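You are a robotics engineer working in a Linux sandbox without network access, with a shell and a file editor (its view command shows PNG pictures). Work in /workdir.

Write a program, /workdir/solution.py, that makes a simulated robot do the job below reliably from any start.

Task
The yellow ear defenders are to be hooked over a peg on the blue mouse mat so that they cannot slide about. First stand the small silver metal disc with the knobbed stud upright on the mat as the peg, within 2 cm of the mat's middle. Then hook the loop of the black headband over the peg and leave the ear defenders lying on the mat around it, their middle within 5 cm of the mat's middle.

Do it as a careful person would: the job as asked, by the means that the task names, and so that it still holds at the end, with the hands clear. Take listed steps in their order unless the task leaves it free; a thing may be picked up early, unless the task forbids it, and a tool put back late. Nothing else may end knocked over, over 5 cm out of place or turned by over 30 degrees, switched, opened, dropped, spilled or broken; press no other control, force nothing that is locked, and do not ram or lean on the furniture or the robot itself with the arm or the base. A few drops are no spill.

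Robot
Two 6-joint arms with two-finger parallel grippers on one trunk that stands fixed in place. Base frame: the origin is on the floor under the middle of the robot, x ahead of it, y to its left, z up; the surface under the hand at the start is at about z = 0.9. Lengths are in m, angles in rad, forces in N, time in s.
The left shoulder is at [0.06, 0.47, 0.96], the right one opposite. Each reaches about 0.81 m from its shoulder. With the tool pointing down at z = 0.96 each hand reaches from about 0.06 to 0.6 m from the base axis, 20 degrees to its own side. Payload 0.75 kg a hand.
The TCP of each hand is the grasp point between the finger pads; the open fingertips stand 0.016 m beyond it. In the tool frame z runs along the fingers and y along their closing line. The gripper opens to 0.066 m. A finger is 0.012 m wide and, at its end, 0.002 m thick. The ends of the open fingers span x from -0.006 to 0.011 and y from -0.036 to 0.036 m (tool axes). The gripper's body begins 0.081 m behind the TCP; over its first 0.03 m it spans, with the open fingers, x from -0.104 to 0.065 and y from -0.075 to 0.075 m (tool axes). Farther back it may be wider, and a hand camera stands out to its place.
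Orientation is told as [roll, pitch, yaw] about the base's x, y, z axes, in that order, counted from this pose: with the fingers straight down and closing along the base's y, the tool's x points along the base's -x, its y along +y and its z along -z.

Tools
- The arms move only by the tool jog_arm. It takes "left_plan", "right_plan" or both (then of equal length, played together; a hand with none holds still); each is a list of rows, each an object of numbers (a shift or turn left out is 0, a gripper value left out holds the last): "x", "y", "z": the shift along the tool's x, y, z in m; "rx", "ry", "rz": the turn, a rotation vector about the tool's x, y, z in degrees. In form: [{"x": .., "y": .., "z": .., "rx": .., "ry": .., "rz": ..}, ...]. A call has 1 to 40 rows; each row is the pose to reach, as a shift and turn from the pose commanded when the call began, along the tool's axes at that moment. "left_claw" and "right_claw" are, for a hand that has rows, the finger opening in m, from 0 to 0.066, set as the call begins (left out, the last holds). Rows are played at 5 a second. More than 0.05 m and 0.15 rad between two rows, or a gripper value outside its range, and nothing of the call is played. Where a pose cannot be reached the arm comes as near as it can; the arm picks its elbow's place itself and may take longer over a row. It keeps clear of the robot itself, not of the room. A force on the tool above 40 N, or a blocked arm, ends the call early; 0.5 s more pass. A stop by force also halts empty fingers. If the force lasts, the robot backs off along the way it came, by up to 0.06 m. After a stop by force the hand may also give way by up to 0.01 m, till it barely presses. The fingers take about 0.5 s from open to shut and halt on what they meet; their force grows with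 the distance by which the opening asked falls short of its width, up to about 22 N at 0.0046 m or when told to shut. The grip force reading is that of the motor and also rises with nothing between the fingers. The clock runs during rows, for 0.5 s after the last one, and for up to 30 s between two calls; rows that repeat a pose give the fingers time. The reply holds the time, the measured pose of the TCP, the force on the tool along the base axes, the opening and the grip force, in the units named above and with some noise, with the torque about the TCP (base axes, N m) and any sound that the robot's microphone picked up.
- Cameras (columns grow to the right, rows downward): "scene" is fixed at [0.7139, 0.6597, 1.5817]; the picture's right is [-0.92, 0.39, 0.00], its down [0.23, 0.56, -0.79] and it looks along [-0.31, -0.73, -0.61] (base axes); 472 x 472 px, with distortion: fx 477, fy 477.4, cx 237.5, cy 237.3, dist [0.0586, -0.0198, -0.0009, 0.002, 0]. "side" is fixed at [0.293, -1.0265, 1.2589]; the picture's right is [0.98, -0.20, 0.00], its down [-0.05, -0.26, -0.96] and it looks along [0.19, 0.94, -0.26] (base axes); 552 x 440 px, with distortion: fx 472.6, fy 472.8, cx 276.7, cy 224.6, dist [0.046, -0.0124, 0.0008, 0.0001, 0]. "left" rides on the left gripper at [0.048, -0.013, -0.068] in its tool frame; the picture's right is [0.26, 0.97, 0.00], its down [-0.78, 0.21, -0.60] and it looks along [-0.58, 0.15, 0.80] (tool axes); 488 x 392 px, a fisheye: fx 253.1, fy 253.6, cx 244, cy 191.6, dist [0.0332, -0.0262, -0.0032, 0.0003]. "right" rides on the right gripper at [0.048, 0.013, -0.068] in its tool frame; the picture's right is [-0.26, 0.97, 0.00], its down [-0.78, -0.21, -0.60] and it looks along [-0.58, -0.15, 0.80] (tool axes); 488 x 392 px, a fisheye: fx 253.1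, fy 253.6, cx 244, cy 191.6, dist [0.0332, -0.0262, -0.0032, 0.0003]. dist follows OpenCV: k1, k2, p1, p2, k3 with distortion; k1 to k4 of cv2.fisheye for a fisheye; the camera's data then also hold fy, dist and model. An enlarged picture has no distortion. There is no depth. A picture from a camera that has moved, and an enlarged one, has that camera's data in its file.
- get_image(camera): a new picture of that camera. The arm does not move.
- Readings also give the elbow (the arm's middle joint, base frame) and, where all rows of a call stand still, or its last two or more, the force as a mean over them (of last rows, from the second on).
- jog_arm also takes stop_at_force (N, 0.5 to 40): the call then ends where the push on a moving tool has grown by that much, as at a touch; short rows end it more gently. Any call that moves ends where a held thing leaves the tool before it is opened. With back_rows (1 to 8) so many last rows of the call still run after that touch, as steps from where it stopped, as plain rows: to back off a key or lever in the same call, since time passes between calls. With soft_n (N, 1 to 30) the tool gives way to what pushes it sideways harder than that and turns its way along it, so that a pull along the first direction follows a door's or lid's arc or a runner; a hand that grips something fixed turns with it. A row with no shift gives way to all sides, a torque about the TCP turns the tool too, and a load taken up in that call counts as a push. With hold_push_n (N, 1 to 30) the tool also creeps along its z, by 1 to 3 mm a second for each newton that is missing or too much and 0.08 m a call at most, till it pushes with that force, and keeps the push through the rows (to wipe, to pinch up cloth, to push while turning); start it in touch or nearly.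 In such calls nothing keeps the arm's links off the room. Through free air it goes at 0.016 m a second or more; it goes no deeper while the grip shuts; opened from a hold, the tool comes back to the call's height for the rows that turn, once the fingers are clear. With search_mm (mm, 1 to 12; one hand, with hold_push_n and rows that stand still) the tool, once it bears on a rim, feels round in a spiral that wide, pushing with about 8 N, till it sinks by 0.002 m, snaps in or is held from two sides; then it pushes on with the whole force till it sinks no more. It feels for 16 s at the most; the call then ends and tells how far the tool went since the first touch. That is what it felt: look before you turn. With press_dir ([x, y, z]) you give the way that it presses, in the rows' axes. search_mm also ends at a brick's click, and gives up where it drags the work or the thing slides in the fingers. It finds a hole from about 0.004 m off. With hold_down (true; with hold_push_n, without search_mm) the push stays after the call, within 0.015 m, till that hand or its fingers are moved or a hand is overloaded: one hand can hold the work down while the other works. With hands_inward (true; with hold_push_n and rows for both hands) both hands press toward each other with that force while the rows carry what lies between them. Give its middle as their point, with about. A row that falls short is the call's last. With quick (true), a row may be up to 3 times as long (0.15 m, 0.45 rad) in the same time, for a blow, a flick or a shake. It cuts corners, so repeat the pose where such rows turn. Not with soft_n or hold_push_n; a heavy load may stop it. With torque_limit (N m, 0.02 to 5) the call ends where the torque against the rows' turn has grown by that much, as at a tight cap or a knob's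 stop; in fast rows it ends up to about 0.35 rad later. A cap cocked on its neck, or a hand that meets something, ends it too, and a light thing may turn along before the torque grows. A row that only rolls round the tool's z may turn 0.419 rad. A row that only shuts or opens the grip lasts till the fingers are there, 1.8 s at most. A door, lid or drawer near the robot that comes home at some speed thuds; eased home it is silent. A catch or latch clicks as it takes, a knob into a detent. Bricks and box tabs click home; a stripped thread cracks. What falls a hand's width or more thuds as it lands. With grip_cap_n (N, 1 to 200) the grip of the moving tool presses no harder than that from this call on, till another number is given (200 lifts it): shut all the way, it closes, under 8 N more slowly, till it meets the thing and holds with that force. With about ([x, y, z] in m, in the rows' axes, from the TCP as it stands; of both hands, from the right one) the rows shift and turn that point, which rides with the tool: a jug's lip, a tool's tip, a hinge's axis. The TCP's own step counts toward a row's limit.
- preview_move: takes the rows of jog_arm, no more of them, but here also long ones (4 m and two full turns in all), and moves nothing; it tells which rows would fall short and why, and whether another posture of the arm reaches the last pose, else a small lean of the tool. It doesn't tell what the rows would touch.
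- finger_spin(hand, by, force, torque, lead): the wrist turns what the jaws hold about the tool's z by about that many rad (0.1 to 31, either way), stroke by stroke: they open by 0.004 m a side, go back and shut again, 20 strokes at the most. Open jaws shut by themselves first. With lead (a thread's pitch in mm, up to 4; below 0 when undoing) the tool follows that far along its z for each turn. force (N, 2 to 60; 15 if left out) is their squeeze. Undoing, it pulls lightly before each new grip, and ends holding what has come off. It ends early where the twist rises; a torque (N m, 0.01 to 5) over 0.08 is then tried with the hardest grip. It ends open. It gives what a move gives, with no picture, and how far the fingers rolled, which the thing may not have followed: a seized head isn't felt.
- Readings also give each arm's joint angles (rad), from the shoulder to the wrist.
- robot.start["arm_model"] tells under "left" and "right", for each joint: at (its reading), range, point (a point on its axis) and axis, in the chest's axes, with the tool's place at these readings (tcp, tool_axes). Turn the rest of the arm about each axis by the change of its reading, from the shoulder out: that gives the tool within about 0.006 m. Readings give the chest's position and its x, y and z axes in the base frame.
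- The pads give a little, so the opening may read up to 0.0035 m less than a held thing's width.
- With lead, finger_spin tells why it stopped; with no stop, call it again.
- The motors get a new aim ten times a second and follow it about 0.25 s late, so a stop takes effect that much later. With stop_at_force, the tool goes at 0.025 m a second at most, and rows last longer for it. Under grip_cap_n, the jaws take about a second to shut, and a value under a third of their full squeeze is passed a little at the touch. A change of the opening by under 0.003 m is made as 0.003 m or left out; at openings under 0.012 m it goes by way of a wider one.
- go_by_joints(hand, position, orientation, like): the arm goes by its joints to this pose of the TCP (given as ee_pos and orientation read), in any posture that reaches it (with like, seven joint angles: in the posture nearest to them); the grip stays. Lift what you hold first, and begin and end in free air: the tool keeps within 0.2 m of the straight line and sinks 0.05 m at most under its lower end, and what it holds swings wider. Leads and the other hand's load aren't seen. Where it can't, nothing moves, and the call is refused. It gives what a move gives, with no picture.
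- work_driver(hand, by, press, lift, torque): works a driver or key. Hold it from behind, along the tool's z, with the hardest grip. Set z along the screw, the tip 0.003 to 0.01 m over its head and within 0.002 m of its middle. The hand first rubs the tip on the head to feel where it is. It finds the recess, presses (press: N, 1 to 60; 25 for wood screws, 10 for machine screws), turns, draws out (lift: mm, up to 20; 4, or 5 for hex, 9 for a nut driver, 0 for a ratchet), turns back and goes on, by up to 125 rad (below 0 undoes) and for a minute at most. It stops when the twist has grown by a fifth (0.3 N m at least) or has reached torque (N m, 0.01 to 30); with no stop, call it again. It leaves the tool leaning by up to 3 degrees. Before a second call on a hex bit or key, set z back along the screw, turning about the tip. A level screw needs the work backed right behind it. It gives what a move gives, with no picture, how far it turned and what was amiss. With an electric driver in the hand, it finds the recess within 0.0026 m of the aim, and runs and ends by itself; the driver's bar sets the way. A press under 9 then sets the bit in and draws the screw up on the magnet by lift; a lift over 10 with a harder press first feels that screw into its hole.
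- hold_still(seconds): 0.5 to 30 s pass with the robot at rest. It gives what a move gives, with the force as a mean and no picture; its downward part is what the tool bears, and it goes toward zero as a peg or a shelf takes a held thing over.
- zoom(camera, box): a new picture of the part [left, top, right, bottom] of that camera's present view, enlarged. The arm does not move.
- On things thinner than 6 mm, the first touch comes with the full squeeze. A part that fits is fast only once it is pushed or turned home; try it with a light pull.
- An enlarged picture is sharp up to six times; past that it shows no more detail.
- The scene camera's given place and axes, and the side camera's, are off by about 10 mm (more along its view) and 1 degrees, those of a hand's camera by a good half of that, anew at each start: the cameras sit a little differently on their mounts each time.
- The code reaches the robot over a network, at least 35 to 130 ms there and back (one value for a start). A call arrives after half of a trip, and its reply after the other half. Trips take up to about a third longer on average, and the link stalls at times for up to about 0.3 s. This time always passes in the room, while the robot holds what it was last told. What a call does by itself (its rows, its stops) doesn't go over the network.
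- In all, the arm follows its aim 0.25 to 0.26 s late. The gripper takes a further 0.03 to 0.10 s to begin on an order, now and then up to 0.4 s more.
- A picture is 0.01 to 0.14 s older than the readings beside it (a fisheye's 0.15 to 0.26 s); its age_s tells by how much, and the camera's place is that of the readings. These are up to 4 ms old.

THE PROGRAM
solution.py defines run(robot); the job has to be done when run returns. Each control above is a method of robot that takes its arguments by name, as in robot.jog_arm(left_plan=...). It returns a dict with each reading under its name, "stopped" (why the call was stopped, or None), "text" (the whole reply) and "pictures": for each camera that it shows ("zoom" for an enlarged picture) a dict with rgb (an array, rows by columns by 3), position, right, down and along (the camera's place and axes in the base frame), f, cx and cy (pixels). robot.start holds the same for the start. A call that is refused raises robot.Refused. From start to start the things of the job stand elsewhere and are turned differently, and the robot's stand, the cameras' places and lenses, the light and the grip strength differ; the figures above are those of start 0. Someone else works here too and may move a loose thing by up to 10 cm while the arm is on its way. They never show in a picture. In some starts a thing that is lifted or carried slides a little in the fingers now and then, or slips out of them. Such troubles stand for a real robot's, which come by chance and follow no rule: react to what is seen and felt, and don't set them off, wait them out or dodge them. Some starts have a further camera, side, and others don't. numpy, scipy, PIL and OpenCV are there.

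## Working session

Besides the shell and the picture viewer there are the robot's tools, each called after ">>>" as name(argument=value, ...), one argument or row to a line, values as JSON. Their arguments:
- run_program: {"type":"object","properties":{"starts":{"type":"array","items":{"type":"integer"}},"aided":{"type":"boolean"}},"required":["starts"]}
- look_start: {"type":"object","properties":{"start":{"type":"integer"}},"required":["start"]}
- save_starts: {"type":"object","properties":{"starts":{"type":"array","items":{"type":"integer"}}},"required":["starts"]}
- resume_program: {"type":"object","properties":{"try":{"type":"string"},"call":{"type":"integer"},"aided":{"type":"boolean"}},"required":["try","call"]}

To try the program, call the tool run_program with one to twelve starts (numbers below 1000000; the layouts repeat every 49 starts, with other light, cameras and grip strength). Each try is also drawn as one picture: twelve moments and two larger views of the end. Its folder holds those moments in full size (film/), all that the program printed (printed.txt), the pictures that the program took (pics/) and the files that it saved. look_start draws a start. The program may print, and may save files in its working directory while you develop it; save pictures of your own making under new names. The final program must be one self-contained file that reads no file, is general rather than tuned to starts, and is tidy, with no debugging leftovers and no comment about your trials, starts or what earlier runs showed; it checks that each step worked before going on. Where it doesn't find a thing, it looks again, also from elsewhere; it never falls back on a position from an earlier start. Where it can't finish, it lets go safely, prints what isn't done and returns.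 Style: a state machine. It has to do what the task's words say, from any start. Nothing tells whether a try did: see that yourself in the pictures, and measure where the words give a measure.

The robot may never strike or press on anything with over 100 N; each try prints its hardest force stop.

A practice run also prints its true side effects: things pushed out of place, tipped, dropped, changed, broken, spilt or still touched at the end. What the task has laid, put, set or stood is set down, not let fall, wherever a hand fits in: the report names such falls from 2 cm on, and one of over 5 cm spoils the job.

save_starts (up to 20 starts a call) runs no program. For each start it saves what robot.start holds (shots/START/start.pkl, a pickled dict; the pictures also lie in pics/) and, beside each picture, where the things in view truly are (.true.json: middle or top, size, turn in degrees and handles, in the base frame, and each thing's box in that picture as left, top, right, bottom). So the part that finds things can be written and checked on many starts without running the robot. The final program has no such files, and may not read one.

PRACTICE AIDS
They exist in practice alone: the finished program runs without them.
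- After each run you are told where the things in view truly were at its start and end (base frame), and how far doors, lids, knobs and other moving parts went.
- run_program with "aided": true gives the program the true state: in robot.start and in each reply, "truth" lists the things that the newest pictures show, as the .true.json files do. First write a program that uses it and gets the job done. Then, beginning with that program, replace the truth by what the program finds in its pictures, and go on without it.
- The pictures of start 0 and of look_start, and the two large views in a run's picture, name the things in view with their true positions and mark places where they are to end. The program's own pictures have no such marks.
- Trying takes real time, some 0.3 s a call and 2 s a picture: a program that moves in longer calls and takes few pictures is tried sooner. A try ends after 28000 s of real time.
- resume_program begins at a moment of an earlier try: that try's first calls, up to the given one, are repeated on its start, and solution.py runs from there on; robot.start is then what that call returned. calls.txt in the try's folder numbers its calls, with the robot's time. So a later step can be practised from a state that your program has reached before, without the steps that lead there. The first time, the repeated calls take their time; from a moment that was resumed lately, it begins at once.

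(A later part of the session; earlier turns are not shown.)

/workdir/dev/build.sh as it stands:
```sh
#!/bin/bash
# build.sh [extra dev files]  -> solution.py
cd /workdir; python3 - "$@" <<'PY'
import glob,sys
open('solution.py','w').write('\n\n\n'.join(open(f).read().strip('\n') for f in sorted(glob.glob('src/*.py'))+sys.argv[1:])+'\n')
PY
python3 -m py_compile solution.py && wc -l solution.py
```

>>> run_program(
  starts=[128,129,130,131,134,135,136,137,147,148,149,150],
  aided=true,
)

```text
start 128: the program ran to its end; ended at 203 s after 107 calls; force stops 0; side effects: none; picture: runs/026_start128/film.png
truly, at the start (base frame, m): pull-off dolly middle [0.29, -0.125, 0.922], turned 56.0 degrees; mouse mat middle [0.521, -0.057, 0.902], turned -80.0 degrees; ear defenders middle [0.413, 0.267, 0.941], turned -61.0 degrees; analyser bench front third drawer middle [0.419, -0.24, 0.768], slid to 0.0 (shut 0.0, open 0.38); gravel cup middle [0.45, 0.437, 0.955], turned 0.0 degrees
truly, at the end (base frame, m): pull-off dolly middle [0.521, -0.054, 0.926], turned 40.0 degrees; mouse mat middle [0.521, -0.057, 0.902], turned -80.0 degrees; ear defenders middle [0.522, -0.024, 0.945], turned 177.0 degrees; gravel cup middle [0.45, 0.437, 0.955], turned 0.0 degrees; computer mouse middle [0.55, -0.55, 0.919], turned -90.0 degrees
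truly, parts that move: analyser bench front third drawer slides from 0 (shut) to 380 (open) mm: 0 at the start, 0 to 0 on the way, 0 at the end; analyser bench front second drawer slides from 0 (shut) to 380 (open) mm: 0 at the start, 0 to 0 on the way, 0 at the end
convey: stopped in row 19 (right hand): the held thing left the tool; the commanded pose is now the measured one
done: the ear defenders lie on the mat, hooked over the peg

start 129: the program ran to its end; ended at 148 s after 81 calls; force stops 0; side effects: none; picture: runs/026_start129/film.png
truly, at the start (base frame, m): pull-off dolly middle [0.316, -0.074, 0.922], turned 150.0 degrees; mouse mat middle [0.564, -0.139, 0.902], turned -116.0 degrees; ear defenders middle [0.553, 0.183, 0.941], turned -67.0 degrees; analyser bench front third drawer middle [0.469, -0.24, 0.768], slid to 0.0 (shut 0.0, open 0.38); gravel cup middle [0.5, 0.369, 0.955], turned 0.0 degrees
truly, at the end (base frame, m): pull-off dolly middle [0.566, -0.141, 0.926], turned 136.0 degrees; mouse mat middle [0.564, -0.139, 0.902], turned -116.0 degrees; ear defenders middle [0.555, -0.115, 0.945], turned -154.0 degrees; gravel cup middle [0.5, 0.369, 0.955], turned 0.0 degrees; computer mouse middle [0.6, -0.55, 0.919], turned -90.0 degrees
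truly, parts that move: analyser bench front third drawer slides from 0 (shut) to 380 (open) mm: 0 at the start, 0 to 0 on the way, 0 at the end; analyser bench front second drawer slides from 0 (shut) to 380 (open) mm: 0 at the start, 0 to 0 on the way, 0 at the end
done: the ear defenders lie on the mat, hooked over the peg

start 130: the program ran to its end; ended at 169 s after 86 calls; force stops 0; side effects: none; picture: runs/026_start130/film.png
truly, at the start (base frame, m): pull-off dolly middle [0.298, -0.196, 0.922], turned 113.0 degrees; mouse mat middle [0.528, -0.068, 0.902], turned 1.0 degrees; ear defenders middle [0.546, 0.134, 0.941], turned 78.0 degrees; analyser bench front third drawer middle [0.419, -0.14, 0.768], slid to 0.0 (shut 0.0, open 0.38); gravel cup middle [0.45, 0.346, 0.955], turned 0.0 degrees; computer mouse middle [0.55, -0.45, 0.919], turned -90.0 degrees
truly, at the end (base frame, m): pull-off dolly middle [0.53, -0.067, 0.926], turned 93.0 degrees; mouse mat middle [0.528, -0.068, 0.902], turned 1.0 degrees; ear defenders middle [0.544, -0.042, 0.945], turned 148.0 degrees; gravel cup middle [0.45, 0.346, 0.955], turned 0.0 degrees; computer mouse middle [0.55, -0.45, 0.919], turned -90.0 degrees; ink pad middle [0.41, 0.75, 0.908], turned -90.0 degrees
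truly, parts that move: analyser bench front third drawer slides from 0 (shut) to 380 (open) mm: 0 at the start, 0 to 0 on the way, 0 at the end; analyser bench front second drawer slides from 0 (shut) to 380 (open) mm: 0 at the start, 0 to 0 on the way, 0 at the end
approach: found the peg in another place
done: the ear defenders lie on the mat, hooked over the peg

start 131: the program ran to its end; ended at 132 s after 64 calls; force stops 0; side effects: none; picture: runs/026_start131/film.png
truly, at the start (base frame, m): pull-off dolly middle [0.324, -0.204, 0.922], turned -65.0 degrees; mouse mat middle [0.608, -0.228, 0.902], turned 96.0 degrees; ear defenders middle [0.377, 0.041, 0.941], turned -157.0 degrees; gravel cup middle [0.5, 0.282, 0.955], turned 0.0 degrees; analyser bench front third drawer middle [0.469, -0.14, 0.768], slid to 0.0 (shut 0.0, open 0.38); computer mouse middle [0.6, -0.45, 0.919], turned -90.0 degrees
truly, at the end (base frame, m): pull-off dolly middle [0.609, -0.224, 0.926], turned -94.0 degrees; mouse mat middle [0.608, -0.228, 0.902], turned 96.0 degrees; ear defenders middle [0.608, -0.197, 0.945], turned -174.0 degrees; gravel cup middle [0.5, 0.282, 0.955], turned 0.0 degrees; computer mouse middle [0.6, -0.45, 0.919], turned -90.0 degrees; ink pad middle [0.46, 0.75, 0.908], turned -90.0 degrees
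truly, parts that move: analyser bench front third drawer slides from 0 (shut) to 380 (open) mm: 0 at the start, 0 to 0 on the way, 0 at the end; analyser bench front second drawer slides from 0 (shut) to 380 (open) mm: 0 at the start, 0 to 0 on the way, 0 at the end; particle analyser catch drawer slides from 0 (shut) to 220 (open) mm: 0 at the start, 0 to 0 on the way, 0 at the end
approach: found the peg in another place
done: the ear defenders lie on the mat, hooked over the peg

start 134: the program ran to its end; ended at 153 s after 78 calls; force stops 0; side effects: none; picture: runs/026_start134/film.png
truly, at the start (base frame, m): pull-off dolly middle [0.272, -0.03, 0.922], turned -133.0 degrees; mouse mat middle [0.56, -0.127, 0.902], turned -164.0 degrees; ear defenders middle [0.475, 0.301, 0.941], turned -14.0 degrees; analyser bench front third drawer middle [0.419, -0.14, 0.768], slid to 0.0 (shut 0.0, open 0.38); gravel cup middle [0.45, 0.507, 0.955], turned 0.0 degrees
truly, at the end (base frame, m): pull-off dolly middle [0.561, -0.126, 0.926], turned -148.0 degrees; mouse mat middle [0.56, -0.127, 0.902], turned -164.0 degrees; ear defenders middle [0.592, -0.12, 0.945], turned 89.0 degrees; gravel cup middle [0.45, 0.507, 0.955], turned 0.0 degrees; computer mouse middle [0.55, -0.45, 0.919], turned -90.0 degrees; analyser bench front second drawer middle [0.419, 0.54, 0.768], slid to 0.0 (shut 0.0, open 0.38)
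truly, parts that move: analyser bench front third drawer slides from 0 (shut) to 380 (open) mm: 0 at the start, 0 to 0 on the way, 0 at the end; analyser bench front second drawer slides from 0 (shut) to 380 (open) mm: 0 at the start, 0 to 0 on the way, 0 at the end; particle analyser catch drawer slides from 0 (shut) to 220 (open) mm: 0 at the start, 0 to 0 on the way, 0 at the end
done: the ear defenders lie on the mat, hooked over the peg

start 135: the program ran to its end; ended at 192 s after 91 calls; force stops 0; side effects: none; picture: runs/026_start135/film.png
truly, at the start (base frame, m): pull-off dolly middle [0.307, 0.001, 0.922], turned 88.0 degrees; mouse mat middle [0.583, -0.121, 0.902], turned -6.0 degrees; ear defenders middle [0.54, 0.19, 0.941], turned -63.0 degrees; analyser bench front third drawer middle [0.419, -0.19, 0.768], slid to 0.0 (shut 0.0, open 0.38); gravel cup middle [0.45, 0.458, 0.955], turned 0.0 degrees
truly, at the end (base frame, m): pull-off dolly middle [0.582, -0.117, 0.926], turned 87.0 degrees; mouse mat middle [0.583, -0.121, 0.902], turned -6.0 degrees; ear defenders middle [0.557, -0.103, 0.945], turned -116.0 degrees; gravel cup middle [0.45, 0.458, 0.955], turned 0.0 degrees; computer mouse middle [0.55, -0.5, 0.919], turned -90.0 degrees
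truly, parts that move: analyser bench front third drawer slides from 0 (shut) to 380 (open) mm: 0 at the start, 0 to 0 on the way, 0 at the end; analyser bench front second drawer slides from 0 (shut) to 380 (open) mm: 0 at the start, 0 to 0 on the way, 0 at the end; particle analyser catch drawer slides from 0 (shut) to 220 (open) mm: 0 at the start, 0 to 0 on the way, 0 at the end
approach: found the peg in another place
done: the ear defenders lie on the mat, hooked over the peg

start 136: the program ran to its end; ended at 178 s after 101 calls; force stops 0; side effects: none; picture: runs/026_start136/film.png
truly, at the start (base frame, m): pull-off dolly middle [0.463, 0.062, 0.922], turned 85.0 degrees; mouse mat middle [0.601, -0.217, 0.902], turned 48.0 degrees; ear defenders middle [0.632, 0.198, 0.941], turned 96.0 degrees; analyser bench front third drawer middle [0.419, -0.14, 0.768], slid to 0.0 (shut 0.0, open 0.38); computer mouse middle [0.55, -0.45, 0.919], turned -90.0 degrees
truly, at the end (base frame, m): pull-off dolly middle [0.601, -0.213, 0.926], turned 96.0 degrees; mouse mat middle [0.601, -0.217, 0.902], turned 48.0 degrees; ear defenders middle [0.63, -0.201, 0.945], turned 107.0 degrees; computer mouse middle [0.55, -0.45, 0.919], turned -90.0 degrees; gravel cup middle [0.622, 0.42, 0.955], turned 0.0 degrees; ink pad middle [0.41, 0.75, 0.908], turned -90.0 degrees
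truly, parts that move: analyser bench front third drawer slides from 0 (shut) to 380 (open) mm: 0 at the start, 0 to 0 on the way, 0 at the end; particle analyser catch drawer slides from 0 (shut) to 220 (open) mm: 0 at the start, 0 to 0 on the way, 0 at the end
convey: stopped in row 10 (right hand): the held thing left the tool; the commanded pose is now the measured one
done: the ear defenders lie on the mat, hooked over the peg

start 137: the program ran to its end; ended at 158 s after 83 calls; force stops 0; side effects: none; picture: runs/026_start137/film.png
truly, at the start (base frame, m): pull-off dolly middle [0.453, 0.008, 0.922], turned -121.0 degrees; mouse mat middle [0.504, -0.223, 0.902], turned 32.0 degrees; ear defenders middle [0.478, 0.167, 0.941], turned -44.0 degrees; ink pad middle [0.46, 0.7, 0.908], turned -90.0 degrees; rubber stamp middle [0.42, 0.85, 0.939], turned -90.0 degrees; gravel cup middle [0.5, 0.403, 0.955], turned 0.0 degrees; analyser bench front second drawer middle [0.469, 0.49, 0.768], slid to 0.0 (shut 0.0, open 0.38); analyser bench front third drawer middle [0.469, -0.19, 0.768], slid to 0.0 (shut 0.0, open 0.38); index card middle [0.4, 1.05, 0.901], turned -86.0 degrees
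truly, at the end (base frame, m): pull-off dolly middle [0.505, -0.222, 0.926], turned -137.0 degrees; mouse mat middle [0.504, -0.223, 0.902], turned 32.0 degrees; ear defenders middle [0.533, -0.218, 0.945], turned 89.0 degrees; gravel cup middle [0.5, 0.403, 0.955], turned 0.0 degrees; computer mouse middle [0.6, -0.5, 0.919], turned -90.0 degrees; ink pad middle [0.46, 0.7, 0.908], turned -90.0 degrees; analyser bench front second drawer middle [0.469, 0.49, 0.768], slid to 0.0 (shut 0.0, open 0.38)
truly, parts that move: analyser bench front second drawer slides from 0 (shut) to 380 (open) mm: 0 at the start, 0 to 0 on the way, 0 at the end; analyser bench front third drawer slides from 0 (shut) to 380 (open) mm: 0 at the start, 0 to 0 on the way, 0 at the end
done: the ear defenders lie on the mat, hooked over the peg

start 147: the program ran to its end; ended at 152 s after 76 calls; force stops 0; side effects: none; picture: runs/026_start147/film.png
truly, at the start (base frame, m): pull-off dolly middle [0.305, -0.026, 0.922], turned -16.0 degrees; mouse mat middle [0.58, -0.269, 0.902], turned -134.0 degrees; ear defenders middle [0.596, 0.154, 0.941], turned 127.0 degrees; analyser bench front third drawer middle [0.419, -0.19, 0.768], slid to 0.0 (shut 0.0, open 0.38); computer mouse middle [0.55, -0.5, 0.919], turned -90.0 degrees
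truly, at the end (base frame, m): pull-off dolly middle [0.58, -0.267, 0.926], turned -32.0 degrees; mouse mat middle [0.58, -0.269, 0.902], turned -134.0 degrees; ear defenders middle [0.593, -0.24, 0.945], turned 127.0 degrees; computer mouse middle [0.55, -0.5, 0.919], turned -90.0 degrees; gravel cup middle [0.581, 0.37, 0.955], turned 0.0 degrees
truly, parts that move: analyser bench front third drawer slides from 0 (shut) to 380 (open) mm: 0 at the start, 0 to 0 on the way, 0 at the end; analyser bench front second drawer slides from 0 (shut) to 380 (open) mm: 0 at the start, 0 to 0 on the way, 0 at the end; particle analyser catch drawer slides from 0 (shut) to 220 (open) mm: 0 at the start, 0 to 0 on the way, 0 at the end
done: the ear defenders lie on the mat, hooked over the peg

start 148: the program ran to its end; ended at 116 s after 63 calls; force stops 0; side effects: none; picture: runs/026_start148/film.png
truly, at the start (base frame, m): pull-off dolly middle [0.328, -0.172, 0.922], turned 81.0 degrees; mouse mat middle [0.554, -0.231, 0.902], turned 9.0 degrees; ear defenders middle [0.404, 0.044, 0.941], turned 179.0 degrees; gravel cup middle [0.448, 0.32, 0.955], turned 0.0 degrees; analyser bench front third drawer middle [0.469, -0.24, 0.768], slid to 0.0 (shut 0.0, open 0.38)
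truly, at the end (base frame, m): pull-off dolly middle [0.556, -0.231, 0.926], turned 66.0 degrees; mouse mat middle [0.554, -0.231, 0.902], turned 9.0 degrees; ear defenders middle [0.578, -0.211, 0.945], turned 130.0 degrees; gravel cup middle [0.448, 0.32, 0.955], turned 0.0 degrees; ink pad middle [0.46, 0.65, 0.908], turned -90.0 degrees; computer mouse middle [0.6, -0.55, 0.919], turned -90.0 degrees; rubber stamp middle [0.42, 0.8, 0.939], turned -90.0 degrees
truly, parts that move: analyser bench front third drawer slides from 0 (shut) to 380 (open) mm: 0 at the start, 0 to 0 on the way, 0 at the end; analyser bench front second drawer slides from 0 (shut) to 380 (open) mm: 0 at the start, 0 to 0 on the way, 0 at the end
done: the ear defenders lie on the mat, hooked over the peg

start 149: the program ran to its end; ended at 130 s after 65 calls; force stops 0; side effects: none; picture: runs/026_start149/film.png
truly, at the start (base frame, m): pull-off dolly middle [0.333, -0.162, 0.922], turned 63.0 degrees; mouse mat middle [0.584, -0.165, 0.902], turned -7.0 degrees; ear defenders middle [0.311, 0.107, 0.941], turned 61.0 degrees; analyser bench front third drawer middle [0.419, -0.29, 0.768], slid to 0.0 (shut 0.0, open 0.38); computer mouse middle [0.55, -0.6, 0.919], turned -90.0 degrees; gravel cup middle [0.45, 0.326, 0.955], turned 0.0 degrees
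truly, at the end (base frame, m): pull-off dolly middle [0.585, -0.164, 0.926], turned 57.0 degrees; mouse mat middle [0.584, -0.165, 0.902], turned -7.0 degrees; ear defenders middle [0.58, -0.192, 0.945], turned -12.0 degrees; gravel cup middle [0.45, 0.326, 0.955], turned 0.0 degrees; ink pad middle [0.41, 0.6, 0.908], turned -90.0 degrees; computer mouse middle [0.55, -0.6, 0.919], turned -90.0 degrees; rubber stamp middle [0.37, 0.75, 0.939], turned -90.0 degrees
truly, parts that move: analyser bench front third drawer slides from 0 (shut) to 380 (open) mm: 0 at the start, 0 to 0 on the way, 0 at the end; analyser bench front second drawer slides from 0 (shut) to 380 (open) mm: 0 at the start, 0 to 0 on the way, 0 at the end
approach: found the peg in another place
done: the ear defenders lie on the mat, hooked over the peg

start 150: the program ran to its end; ended at 118 s after 57 calls; force stops 0; side effects: none; picture: runs/026_start150/film.png
truly, at the start (base frame, m): pull-off dolly middle [0.261, 0.202, 0.922], turned -140.0 degrees; mouse mat middle [0.378, -0.056, 0.902], turned -11.0 degrees; ear defenders middle [0.476, 0.328, 0.941], turned 93.0 degrees; gravel cup middle [0.45, 0.553, 0.955], turned 0.0 degrees; analyser bench front third drawer middle [0.419, -0.14, 0.768], slid to 0.0 (shut 0.0, open 0.38); analyser bench front second drawer middle [0.419, 0.54, 0.768], slid to 0.0 (shut 0.0, open 0.38)
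truly, at the end (base frame, m): pull-off dolly middle [0.374, -0.055, 0.926], turned -138.0 degrees; mouse mat middle [0.378, -0.056, 0.902], turned -11.0 degrees; ear defenders middle [0.398, -0.064, 0.945], turned 61.0 degrees; computer mouse middle [0.55, -0.45, 0.919], turned -90.0 degrees; analyser bench front second drawer middle [0.419, 0.54, 0.768], slid to 0.0 (shut 0.0, open 0.38)
truly, parts that move: analyser bench front third drawer slides from 0 (shut) to 380 (open) mm: 0 at the start, 0 to 0 on the way, 0 at the end; analyser bench front second drawer slides from 0 (shut) to 380 (open) mm: 0 at the start, 0 to 0 on the way, 0 at the end
done: the ear defenders lie on the mat, hooked over the peg
```

```bash
cd /workdir && dev/build.sh && awk 'length>120' solution.py | wc -l && grep -n -i -E "truth|open\(|pickle|imwrite|save|trial|start[0-9]|TODO|debug" solution.py; grep -n "print(" solution.py; python3 -m pyflakes solution.py 2>&1 | head; cp solution.py dev/solution_027.py
```

```text
1640 solution.py
0
1346:                print(f"{state.__name__}: {str(trouble)[:120]}")
1350:            print("not done:", STEPS[name])
1352:            print("done: the ear defenders lie on the mat, hooked over the peg")
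python3.13: No module named pyflakes
```

View /workdir/runs/026_start136/film.png

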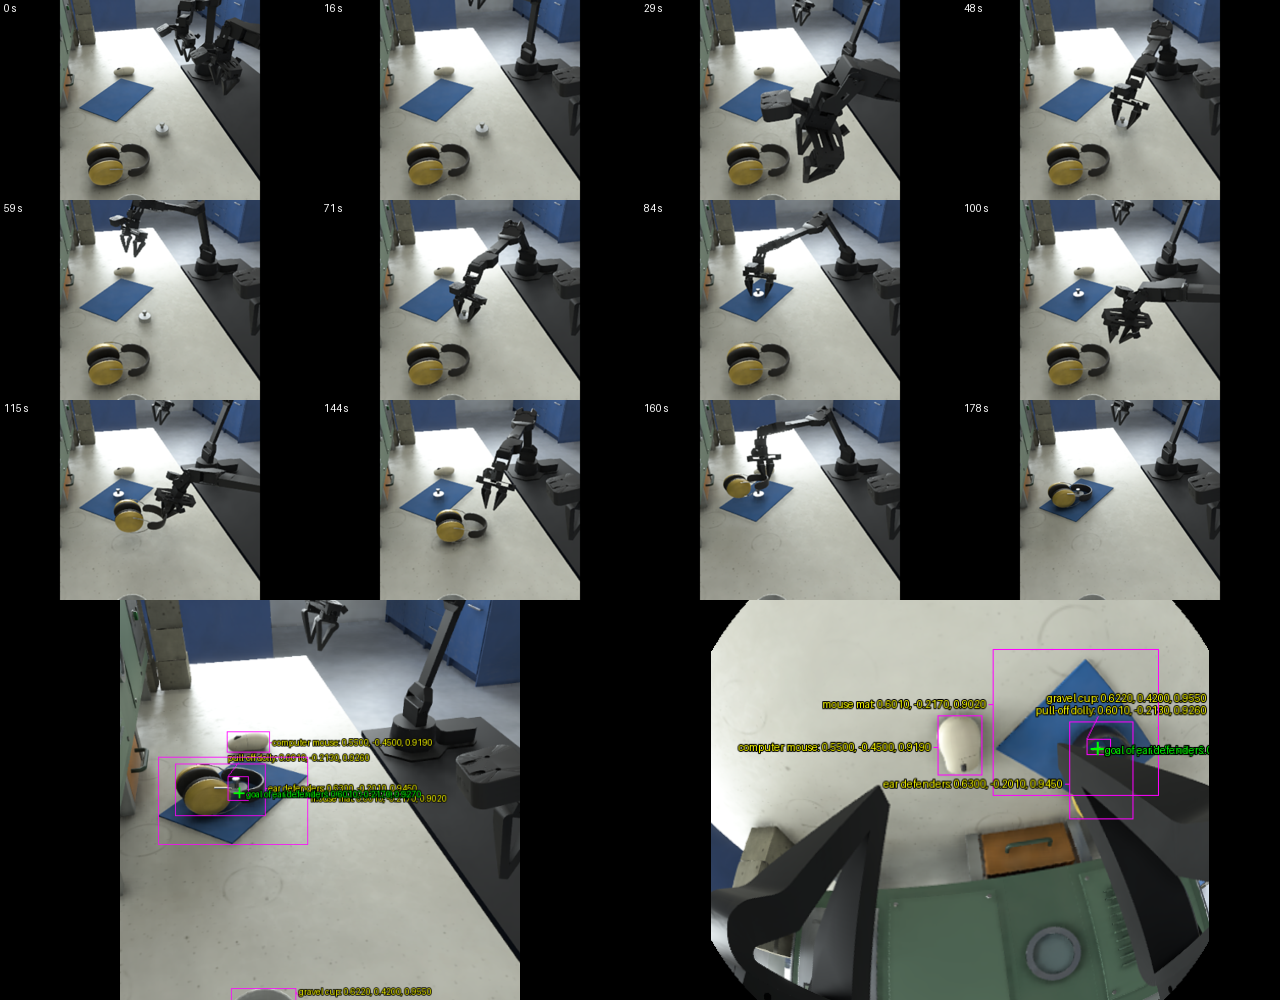

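>>> run_program(
  starts=[151,152,153,40,41,42,43,44,45,46,47,48],
  aided=false,
)

```text
start 151: the program ran to its end; ended at 173 s after 81 calls; force stops 0; side effects: none; picture: runs/027_start151/film.png
truly, at the start (base frame, m): pull-off dolly middle [0.31, -0.04, 0.922], turned -56.0 degrees; mouse mat middle [0.534, -0.229, 0.902], turned -159.0 degrees; ear defenders middle [0.358, 0.203, 0.941], turned 15.0 degrees; analyser bench front third drawer middle [0.469, -0.19, 0.768], slid to 0.0 (shut 0.0, open 0.38); computer mouse middle [0.6, -0.5, 0.919], turned -90.0 degrees
truly, at the end (base frame, m): pull-off dolly middle [0.535, -0.225, 0.926], turned -71.0 degrees; mouse mat middle [0.534, -0.229, 0.902], turned -159.0 degrees; ear defenders middle [0.566, -0.223, 0.945], turned 87.0 degrees; gravel cup middle [0.5, 0.431, 0.955], turned 0.0 degrees; computer mouse middle [0.6, -0.5, 0.919], turned -90.0 degrees
truly, parts that move: analyser bench front third drawer slides from 0 (shut) to 380 (open) mm: 0 at the start, 0 to 0 on the way, 0 at the end; analyser bench front second drawer slides from 0 (shut) to 380 (open) mm: 0 at the start, 0 to 0 on the way, 0 at the end
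approach: found the ear defenders in another place
done: the ear defenders lie on the mat, hooked over the peg

start 152: the program ran to its end; ended at 197 s after 92 calls; force stops 0; side effects: none; picture: runs/027_start152/film.png
truly, at the start (base frame, m): pull-off dolly middle [0.359, 0.022, 0.922], turned 169.0 degrees; mouse mat middle [0.619, -0.153, 0.902], turned -174.0 degrees; ear defenders middle [0.652, 0.259, 0.941], turned 5.0 degrees; analyser bench front third drawer middle [0.419, -0.09, 0.768], slid to 0.0 (shut 0.0, open 0.38); computer mouse middle [0.55, -0.4, 0.919], turned -90.0 degrees
truly, at the end (base frame, m): pull-off dolly middle [0.62, -0.151, 0.926], turned 170.0 degrees; mouse mat middle [0.619, -0.153, 0.902], turned -174.0 degrees; ear defenders middle [0.61, -0.176, 0.945], turned -17.0 degrees; computer mouse middle [0.55, -0.4, 0.919], turned -90.0 degrees; gravel cup middle [0.608, 0.47, 0.955], turned 0.0 degrees; ink pad middle [0.41, 0.8, 0.908], turned -90.0 degrees
truly, parts that move: analyser bench front third drawer slides from 0 (shut) to 380 (open) mm: 0 at the start, 0 to 0 on the way, 0 at the end; analyser bench front second drawer slides from 0 (shut) to 380 (open) mm: 0 at the start, 0 to 0 on the way, 0 at the end; particle analyser catch drawer slides from 0 (shut) to 220 (open) mm: 0 at the start, 0 to 0 on the way, 0 at the end
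approach: found the peg in another place
done: the ear defenders lie on the mat, hooked over the peg

start 153: the program ran to its end; ended at 189 s after 89 calls; force stops 0; side effects: none; picture: runs/027_start153/film.png
truly, at the start (base frame, m): pull-off dolly middle [0.301, 0.08, 0.922], turned 43.0 degrees; mouse mat middle [0.415, -0.294, 0.902], turned 7.0 degrees; ear defenders middle [0.497, 0.167, 0.941], turned 126.0 degrees; analyser bench front third drawer middle [0.419, -0.19, 0.768], slid to 0.0 (shut 0.0, open 0.38); gravel cup middle [0.419, 0.37, 0.955], turned 0.0 degrees; computer mouse middle [0.55, -0.5, 0.919], turned -90.0 degrees
truly, at the end (base frame, m): pull-off dolly middle [0.413, -0.294, 0.926], turned 29.0 degrees; mouse mat middle [0.415, -0.294, 0.902], turned 7.0 degrees; ear defenders middle [0.435, -0.275, 0.945], turned 122.0 degrees; gravel cup middle [0.419, 0.37, 0.955], turned 0.0 degrees; computer mouse middle [0.55, -0.5, 0.919], turned -90.0 degrees; ink pad middle [0.41, 0.7, 0.908], turned -90.0 degrees
truly, parts that move: analyser bench front third drawer slides from 0 (shut) to 380 (open) mm: 0 at the start, 0 to 0 on the way, 0 at the end; analyser bench front second drawer slides from 0 (shut) to 380 (open) mm: 0 at the start, 0 to 0 on the way, 0 at the end
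approach: found the peg in another place
done: the ear defenders lie on the mat, hooked over the peg

start 40: the program ran to its end; ended at 145 s after 79 calls; force stops 0; side effects: none; picture: runs/027_start40/film.png
truly, at the start (base frame, m): pull-off dolly middle [0.396, -0.079, 0.922], turned -72.0 degrees; mouse mat middle [0.582, -0.168, 0.902], turned 106.0 degrees; ear defenders middle [0.454, 0.223, 0.941], turned -95.0 degrees; analyser bench front third drawer middle [0.419, -0.14, 0.768], slid to 0.0 (shut 0.0, open 0.38); computer mouse middle [0.55, -0.45, 0.919], turned -90.0 degrees
truly, at the end (base frame, m): pull-off dolly middle [0.581, -0.166, 0.926], turned -86.0 degrees; mouse mat middle [0.582, -0.168, 0.902], turned 106.0 degrees; ear defenders middle [0.585, -0.138, 0.945], turned 178.0 degrees; computer mouse middle [0.55, -0.45, 0.919], turned -90.0 degrees; gravel cup middle [0.586, 0.42, 0.955], turned 0.0 degrees
truly, parts that move: analyser bench front third drawer slides from 0 (shut) to 380 (open) mm: 0 at the start, 0 to 0 on the way, 0 at the end; particle analyser catch drawer slides from 0 (shut) to 220 (open) mm: 0 at the start, 0 to 0 on the way, 0 at the end
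done: the ear defenders lie on the mat, hooked over the peg

start 41: the program ran to its end; ended at 163 s after 84 calls; force stops 0; side effects: none; picture: runs/027_start41/film.png
truly, at the start (base frame, m): pull-off dolly middle [0.323, -0.104, 0.922], turned 149.0 degrees; mouse mat middle [0.536, -0.167, 0.902], turned 98.0 degrees; ear defenders middle [0.55, 0.144, 0.941], turned 68.0 degrees; gravel cup middle [0.45, 0.338, 0.955], turned 0.0 degrees; analyser bench front third drawer middle [0.419, -0.19, 0.768], slid to 0.0 (shut 0.0, open 0.38); computer mouse middle [0.55, -0.5, 0.919], turned -90.0 degrees
truly, at the end (base frame, m): pull-off dolly middle [0.536, -0.165, 0.926], turned 142.0 degrees; mouse mat middle [0.536, -0.167, 0.902], turned 99.0 degrees; ear defenders middle [0.54, -0.138, 0.945], turned 167.0 degrees; gravel cup middle [0.45, 0.338, 0.955], turned 0.0 degrees; computer mouse middle [0.55, -0.5, 0.919], turned -90.0 degrees; ink pad middle [0.41, 0.7, 0.908], turned -90.0 degrees; analyser bench front second drawer middle [0.419, 0.49, 0.768], slid to 0.0 (shut 0.0, open 0.38)
truly, parts that move: analyser bench front third drawer slides from 0 (shut) to 380 (open) mm: 0 at the start, 0 to 0 on the way, 0 at the end; analyser bench front second drawer slides from 0 (shut) to 380 (open) mm: 0 at the start, 0 to 0 on the way, 0 at the end
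approach: found the peg in another place
done: the ear defenders lie on the mat, hooked over the peg

start 42: the program ran to its end; ended at 197 s after 102 calls; force stops 0; side effects: none; picture: runs/027_start42/film.png
truly, at the start (base frame, m): pull-off dolly middle [0.328, 0.051, 0.922], turned -148.0 degrees; mouse mat middle [0.383, -0.24, 0.902], turned -175.0 degrees; ear defenders middle [0.471, 0.045, 0.941], turned 18.0 degrees; computer mouse middle [0.55, -0.4, 0.919], turned -90.0 degrees; analyser bench front third drawer middle [0.419, -0.09, 0.768], slid to 0.0 (shut 0.0, open 0.38); gravel cup middle [0.45, 0.408, 0.955], turned 0.0 degrees
truly, at the end (base frame, m): pull-off dolly middle [0.385, -0.238, 0.926], turned -151.0 degrees; mouse mat middle [0.383, -0.24, 0.902], turned -175.0 degrees; ear defenders middle [0.406, -0.234, 0.945], turned 78.0 degrees; computer mouse middle [0.55, -0.4, 0.919], turned -90.0 degrees
truly, parts that move: analyser bench front third drawer slides from 0 (shut) to 380 (open) mm: 0 at the start, 0 to 0 on the way, 0 at the end
convey: stopped in row 11 (right hand): the held thing left the tool; the commanded pose is now the measured one
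done: the ear defenders lie on the mat, hooked over the peg

start 43: the program ran to its end; ended at 129 s after 64 calls; force stops 0; side effects: none; picture: runs/027_start43/film.png
truly, at the start (base frame, m): pull-off dolly middle [0.342, -0.003, 0.922], turned 84.0 degrees; mouse mat middle [0.634, -0.229, 0.902], turned -115.0 degrees; ear defenders middle [0.488, 0.066, 0.941], turned 178.0 degrees; gravel cup middle [0.5, 0.322, 0.955], turned 0.0 degrees; analyser bench front third drawer middle [0.469, -0.34, 0.768], slid to 0.0 (shut 0.0, open 0.38)
truly, at the end (base frame, m): pull-off dolly middle [0.634, -0.228, 0.926], turned 69.0 degrees; mouse mat middle [0.634, -0.229, 0.902], turned -115.0 degrees; ear defenders middle [0.644, -0.198, 0.945], turned 163.0 degrees; gravel cup middle [0.5, 0.322, 0.955], turned 0.0 degrees; ink pad middle [0.46, 0.55, 0.908], turned -90.0 degrees; rubber stamp middle [0.42, 0.7, 0.939], turned -90.0 degrees; computer mouse middle [0.6, -0.65, 0.919], turned -90.0 degrees; analyser bench front third drawer middle [0.469, -0.34, 0.768], slid to 0.0 (shut 0.0, open 0.38)
truly, parts that move: analyser bench front third drawer slides from 0 (shut) to 380 (open) mm: 0 at the start, 0 to 0 on the way, 0 at the end; analyser bench front second drawer slides from 0 (shut) to 380 (open) mm: 0 at the start, 0 to 0 on the way, 0 at the end
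done: the ear defenders lie on the mat, hooked over the peg

start 44: the program ran to its end; ended at 122 s after 59 calls; force stops 0; side effects: none; picture: runs/027_start44/film.png
truly, at the start (base frame, m): pull-off dolly middle [0.302, -0.036, 0.922], turned 93.0 degrees; mouse mat middle [0.648, -0.243, 0.902], turned -19.0 degrees; ear defenders middle [0.459, 0.161, 0.941], turned 140.0 degrees; analyser bench front third drawer middle [0.419, -0.19, 0.768], slid to 0.0 (shut 0.0, open 0.38); gravel cup middle [0.514, 0.37, 0.955], turned 0.0 degrees; computer mouse middle [0.55, -0.5, 0.919], turned -90.0 degrees
truly, at the end (base frame, m): pull-off dolly middle [0.648, -0.243, 0.926], turned 63.0 degrees; mouse mat middle [0.648, -0.243, 0.902], turned -19.0 degrees; ear defenders middle [0.679, -0.232, 0.945], turned 108.0 degrees; gravel cup middle [0.514, 0.37, 0.955], turned 0.0 degrees; computer mouse middle [0.55, -0.5, 0.919], turned -90.0 degrees; ink pad middle [0.41, 0.7, 0.908], turned -90.0 degrees; analyser bench front second drawer middle [0.419, 0.49, 0.768], slid to 0.0 (shut 0.0, open 0.38)
truly, parts that move: analyser bench front third drawer slides from 0 (shut) to 380 (open) mm: 0 at the start, 0 to 0 on the way, 0 at the end; analyser bench front second drawer slides from 0 (shut) to 380 (open) mm: 0 at the start, 0 to 0 on the way, 0 at the end; particle analyser catch drawer slides from 0 (shut) to 220 (open) mm: 0 at the start, 0 to 0 on the way, 0 at the end
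done: the ear defenders lie on the mat, hooked over the peg

start 45: the program ran to its end; ended at 155 s after 74 calls; force stops 0; side effects: none; picture: runs/027_start45/film.png
truly, at the start (base frame, m): pull-off dolly middle [0.287, 0.149, 0.922], turned 21.0 degrees; mouse mat middle [0.383, -0.072, 0.902], turned 27.0 degrees; ear defenders middle [0.441, 0.351, 0.941], turned 112.0 degrees; gravel cup middle [0.45, 0.544, 0.955], turned 0.0 degrees; analyser bench front second drawer middle [0.419, 0.49, 0.768], slid to 0.0 (shut 0.0, open 0.38); analyser bench front third drawer middle [0.419, -0.19, 0.768], slid to 0.0 (shut 0.0, open 0.38); ink pad middle [0.41, 0.7, 0.908], turned -90.0 degrees
truly, at the end (base frame, m): pull-off dolly middle [0.38, -0.071, 0.926], turned 17.0 degrees; mouse mat middle [0.383, -0.072, 0.902], turned 27.0 degrees; ear defenders middle [0.409, -0.07, 0.945], turned 91.0 degrees; gravel cup middle [0.45, 0.544, 0.955], turned 0.0 degrees; computer mouse middle [0.55, -0.5, 0.919], turned -90.0 degrees; ink pad middle [0.41, 0.7, 0.908], turned -90.0 degrees; analyser bench front second drawer middle [0.419, 0.49, 0.768], slid to 0.0 (shut 0.0, open 0.38)
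truly, parts that move: analyser bench front second drawer slides from 0 (shut) to 380 (open) mm: 0 at the start, 0 to 0 on the way, 0 at the end; analyser bench front third drawer slides from 0 (shut) to 380 (open) mm: 0 at the start, 0 to 0 on the way, 0 at the end
lift: stopped in row 5 (left hand): the held thing left the tool; the commanded pose is now the measured one
done: the ear defenders lie on the mat, hooked over the peg

start 46: the program ran to its end; ended at 169 s after 87 calls; force stops 1, the hardest at 40 N; side effects: none; picture: runs/027_start46/film.png
truly, at the start (base frame, m): pull-off dolly middle [0.42, -0.095, 0.922], turned -53.0 degrees; mouse mat middle [0.649, -0.25, 0.902], turned -75.0 degrees; ear defenders middle [0.486, 0.104, 0.941], turned 114.0 degrees; gravel cup middle [0.55, 0.306, 0.955], turned 0.0 degrees; analyser bench front third drawer middle [0.519, -0.39, 0.768], slid to 0.0 (shut 0.0, open 0.38)
truly, at the end (base frame, m): pull-off dolly middle [0.652, -0.246, 0.926], turned -60.0 degrees; mouse mat middle [0.649, -0.25, 0.902], turned -75.0 degrees; ear defenders middle [0.676, -0.232, 0.945], turned 107.0 degrees; ink pad middle [0.51, 0.5, 0.908], turned -90.0 degrees; gravel cup middle [0.55, 0.306, 0.955], turned 0.0 degrees; rubber stamp middle [0.47, 0.65, 0.939], turned -90.0 degrees; analyser bench front third drawer middle [0.519, -0.39, 0.768], slid to 0.0 (shut 0.0, open 0.38)
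truly, parts that move: analyser bench front third drawer slides from 0 (shut) to 380 (open) mm: 0 at the start, 0 to 0 on the way, 0 at the end; analyser bench front second drawer slides from 0 (shut) to 380 (open) mm: 0 at the start, 0 to 0 on the way, 0 at the end
approach: found the peg in another place
convey: stopped in row 16 (right hand): the force on the tool passed its limit at 40 N (the readings are from after the stop); t
done: the ear defenders lie on the mat, hooked over the peg

start 47: the program ran to its end; ended at 108 s after 60 calls; force stops 0; side effects: none; picture: runs/027_start47/film.png
truly, at the start (base frame, m): pull-off dolly middle [0.377, -0.276, 0.922], turned 131.0 degrees; mouse mat middle [0.578, -0.212, 0.902], turned 1.0 degrees; ear defenders middle [0.389, -0.019, 0.941], turned 91.0 degrees; gravel cup middle [0.5, 0.265, 0.955], turned 0.0 degrees; ink pad middle [0.46, 0.7, 0.908], turned -90.0 degrees; analyser bench front second drawer middle [0.469, 0.49, 0.768], slid to 0.0 (shut 0.0, open 0.38); analyser bench front third drawer middle [0.469, -0.19, 0.768], slid to 0.0 (shut 0.0, open 0.38); rubber stamp middle [0.42, 0.85, 0.939], turned -90.0 degrees
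truly, at the end (base frame, m): pull-off dolly middle [0.579, -0.214, 0.926], turned 119.0 degrees; mouse mat middle [0.578, -0.212, 0.902], turned 1.0 degrees; ear defenders middle [0.599, -0.199, 0.945], turned 120.0 degrees; gravel cup middle [0.5, 0.265, 0.955], turned 0.0 degrees; computer mouse middle [0.6, -0.5, 0.919], turned -90.0 degrees; ink pad middle [0.46, 0.7, 0.908], turned -90.0 degrees; analyser bench front second drawer middle [0.469, 0.49, 0.768], slid to 0.0 (shut 0.0, open 0.38)
truly, parts that move: analyser bench front second drawer slides from 0 (shut) to 380 (open) mm: 0 at the start, 0 to 0 on the way, 0 at the end; analyser bench front third drawer slides from 0 (shut) to 380 (open) mm: 0 at the start, 0 to 0 on the way, 0 at the end
approach: found the peg in another place
done: the ear defenders lie on the mat, hooked over the peg

start 48: the program ran to its end; ended at 120 s after 57 calls; force stops 0; side effects: none; picture: runs/027_start48/film.png
truly, at the start (base frame, m): pull-off dolly middle [0.272, 0.084, 0.922], turned 58.0 degrees; mouse mat middle [0.477, -0.004, 0.902], turned 86.0 degrees; ear defenders middle [0.472, 0.331, 0.941], turned -115.0 degrees; analyser bench front third drawer middle [0.419, -0.09, 0.768], slid to 0.0 (shut 0.0, open 0.38)
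truly, at the end (base frame, m): pull-off dolly middle [0.473, -0.001, 0.926], turned 73.0 degrees; mouse mat middle [0.477, -0.004, 0.902], turned 86.0 degrees; ear defenders middle [0.488, 0.018, 0.945], turned 166.0 degrees; gravel cup middle [0.45, 0.582, 0.955], turned 0.0 degrees; computer mouse middle [0.55, -0.4, 0.919], turned -90.0 degrees; ink pad middle [0.41, 0.8, 0.908], turned -90.0 degrees
truly, parts that move: analyser bench front third drawer slides from 0 (shut) to 380 (open) mm: 0 at the start, 0 to 0 on the way, 0 at the end
done: the ear defenders lie on the mat, hooked over the peg
```

```bash
cd /workdir && cat > dev/final_measure.py <<'EOF'
import numpy as np
# start: peg(x,y,z), mat(x,y), ears(x,y,z,yaw), copied from the run's true end places
T={151:((.535,-.225,.926),(.534,-.229),(.566,-.223,.945,87)),
152:((.62,-.151,.926),(.619,-.153),(.61,-.176,.945,-17)),
153:((.413,-.294,.926),(.415,-.294),(.435,-.275,.945,122)),
40:((.581,-.166,.926),(.582,-.168),(.585,-.138,.945,178)),
41:((.536,-.165,.926),(.536,-.167),(.54,-.138,.945,167)),
42:((.385,-.238,.926),(.383,-.24),(.406,-.234,.945,78)),
43:((.634,-.228,.926),(.634,-.229),(.644,-.198,.945,163)),
44:((.648,-.243,.926),(.648,-.243),(.679,-.232,.945,108)),
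45:((.38,-.071,.926),(.383,-.072),(.409,-.07,.945,91)),
46:((.652,-.246,.926),(.649,-.25),(.676,-.232,.945,107)),
47:((.579,-.214,.926),(.578,-.212),(.599,-.199,.945,120)),
48:((.473,-.001,.926),(.477,-.004),(.488,.018,.945,166))}
for k,(p,m,e) in T.items():
    a=np.radians(e[3]); loop=np.array(e[:2])+0.037*np.array([-np.sin(a),np.cos(a)])
    print(k,'peg %.0f mm'%(1e3*np.hypot(p[0]-m[0],p[1]-m[1])),'ears %.0f mm'%(1e3*np.hypot(e[0]-m[0],e[1]-m[1])),'peg from loop middle %.0f mm (loop radius 54)'%(1e3*np.linalg.norm(loop-p[:2])))
EOF
python3 dev/final_measure.py; ls runs/027_start46 runs/027_start46/film; cat runs/027_start46/printed.txt; cut -c1-170 runs/027_start46/calls.txt | sed -n 55,90p
```

```text
151 peg 4 mm ears 33 mm peg from loop middle 7 mm (loop radius 54)
152 peg 2 mm ears 25 mm peg from loop middle 10 mm (loop radius 54)
153 peg 2 mm ears 28 mm peg from loop middle 9 mm (loop radius 54)
40 peg 2 mm ears 30 mm peg from loop middle 9 mm (loop radius 54)
41 peg 2 mm ears 29 mm peg from loop middle 10 mm (loop radius 54)
42 peg 3 mm ears 24 mm peg from loop middle 19 mm (loop radius 54)
43 peg 1 mm ears 33 mm peg from loop middle 5 mm (loop radius 54)
44 peg 0 mm ears 33 mm peg from loop middle 4 mm (loop radius 54)
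45 peg 3 mm ears 26 mm peg from loop middle 8 mm (loop radius 54)
46 peg 5 mm ears 32 mm peg from loop middle 12 mm (loop radius 54)
47 peg 2 mm ears 25 mm peg from loop middle 13 mm (loop radius 54)
48 peg 5 mm ears 25 mm peg from loop middle 18 mm (loop radius 54)
runs/027_start46:
calls.txt
film
film.png
pics
printed.txt
solution.py

runs/027_start46/film:
00_0s.png
01_14s.png
02_29s.png
03_43s.png
04_55s.png
05_70s.png
06_95s.png
07_109s.png
08_124s.png
09_142s.png
10_161s.png
11_169s.png
approach: found the peg in another place
convey: stopped in row 16 (right hand): the force on the tool passed its limit at 40 N (the readings are from after the stop); t
done: the ear defenders lie on the mat, hooked over the peg
55 110.8 s jog_arm
56 111.8 s jog_arm
57 112.9 s jog_arm
58 114.4 s jog_arm
59 115.8 s jog_arm
60 117.5 s jog_arm
61 119.8 s jog_arm
62 124.2 s jog_arm
63 124.4 s get_image
64 127.1 s jog_arm
65 127.3 s get_image
66 134.2 s jog_arm
67 134.3 s get_image
68 136.1 s jog_arm
69 136.3 s get_image
70 137.9 s jog_arm
71 138.1 s get_image
72 139.9 s jog_arm
73 141.8 s jog_arm
74 143.0 s jog_arm
75 143.2 s get_image
76 147.8 s jog_arm
77 147.9 s get_image
78 150.8 s jog_arm
79 150.9 s get_image
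80 152.3 s jog_arm
81 154.5 s jog_arm
82 155.8 s jog_arm
83 158.3 s jog_arm
84 160.6 s jog_arm
85 165.7 s jog_arm
86 165.8 s get_image
87 169.1 s jog_arm
```

View /workdir/runs/027_start46/film.png

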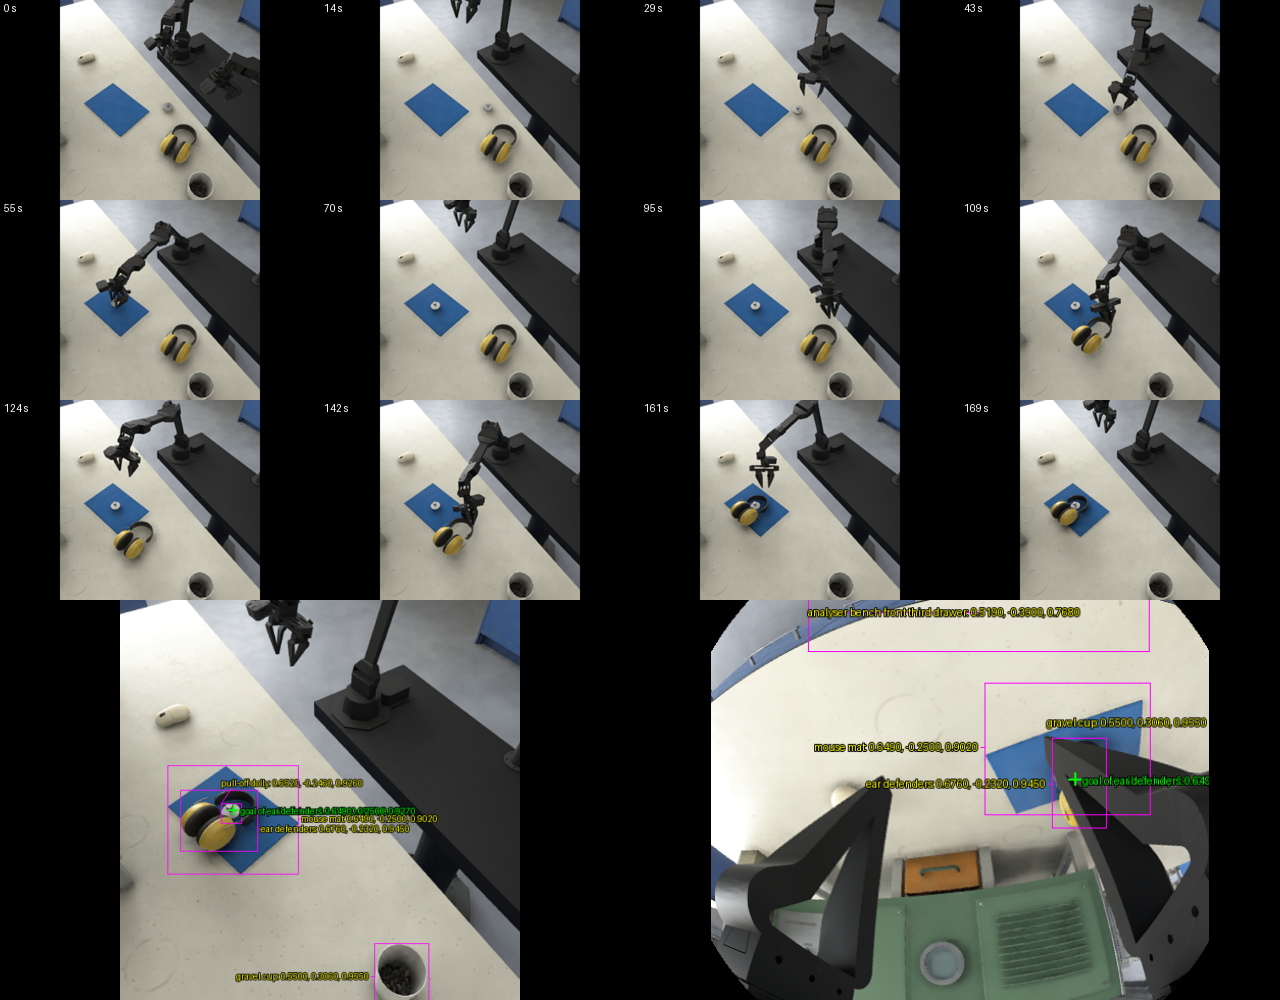

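```bash
cd /workdir && cut -c1-120 runs/027_start46/calls.txt | sed -n 46,56p; ls runs/027_start46/pics | tail -22; cat > dev/ends.py <<'EOF'
import glob, cv2, numpy as np
tiles=[]
for k in (151,152,153,40,41,42,43,44,45,46,47,48):
    f=sorted(glob.glob(f'/workdir/runs/027_start{k}/pics/*_left.png')+glob.glob(f'/workdir/runs/027_start{k}/pics/*_right.png'))[-1]
    im=cv2.imread(f); im=cv2.resize(im,(400,320))
    cv2.putText(im,str(k),(6,24),cv2.FONT_HERSHEY_SIMPLEX,0.8,(0,0,255),2); tiles.append(im)
cv2.imwrite('/workdir/pics/ends027.png',np.vstack([np.hstack(tiles[i:i+4]) for i in (0,4,8)]))
EOF
python3 dev/ends.py
```

```text
46 98.5 s jog_arm
47 98.6 s get_image
48 99.8 s jog_arm
49 101.5 s jog_arm
50 103.4 s jog_arm
51 104.5 s jog_arm
52 104.6 s get_image
53 108.5 s jog_arm
54 109.7 s hold_still
55 110.8 s jog_arm
56 111.8 s jog_arm
060_right.json
060_right.png
066_right.json
066_right.png
080_right.json
080_right.png
082_right.json
082_right.png
085_right.json
085_right.png
087_right.json
087_right.png
089_right.json
089_right.png
094_right.json
094_right.png
096_right.json
096_right.png
099_right.json
099_right.png
107_right.json
107_right.png
```

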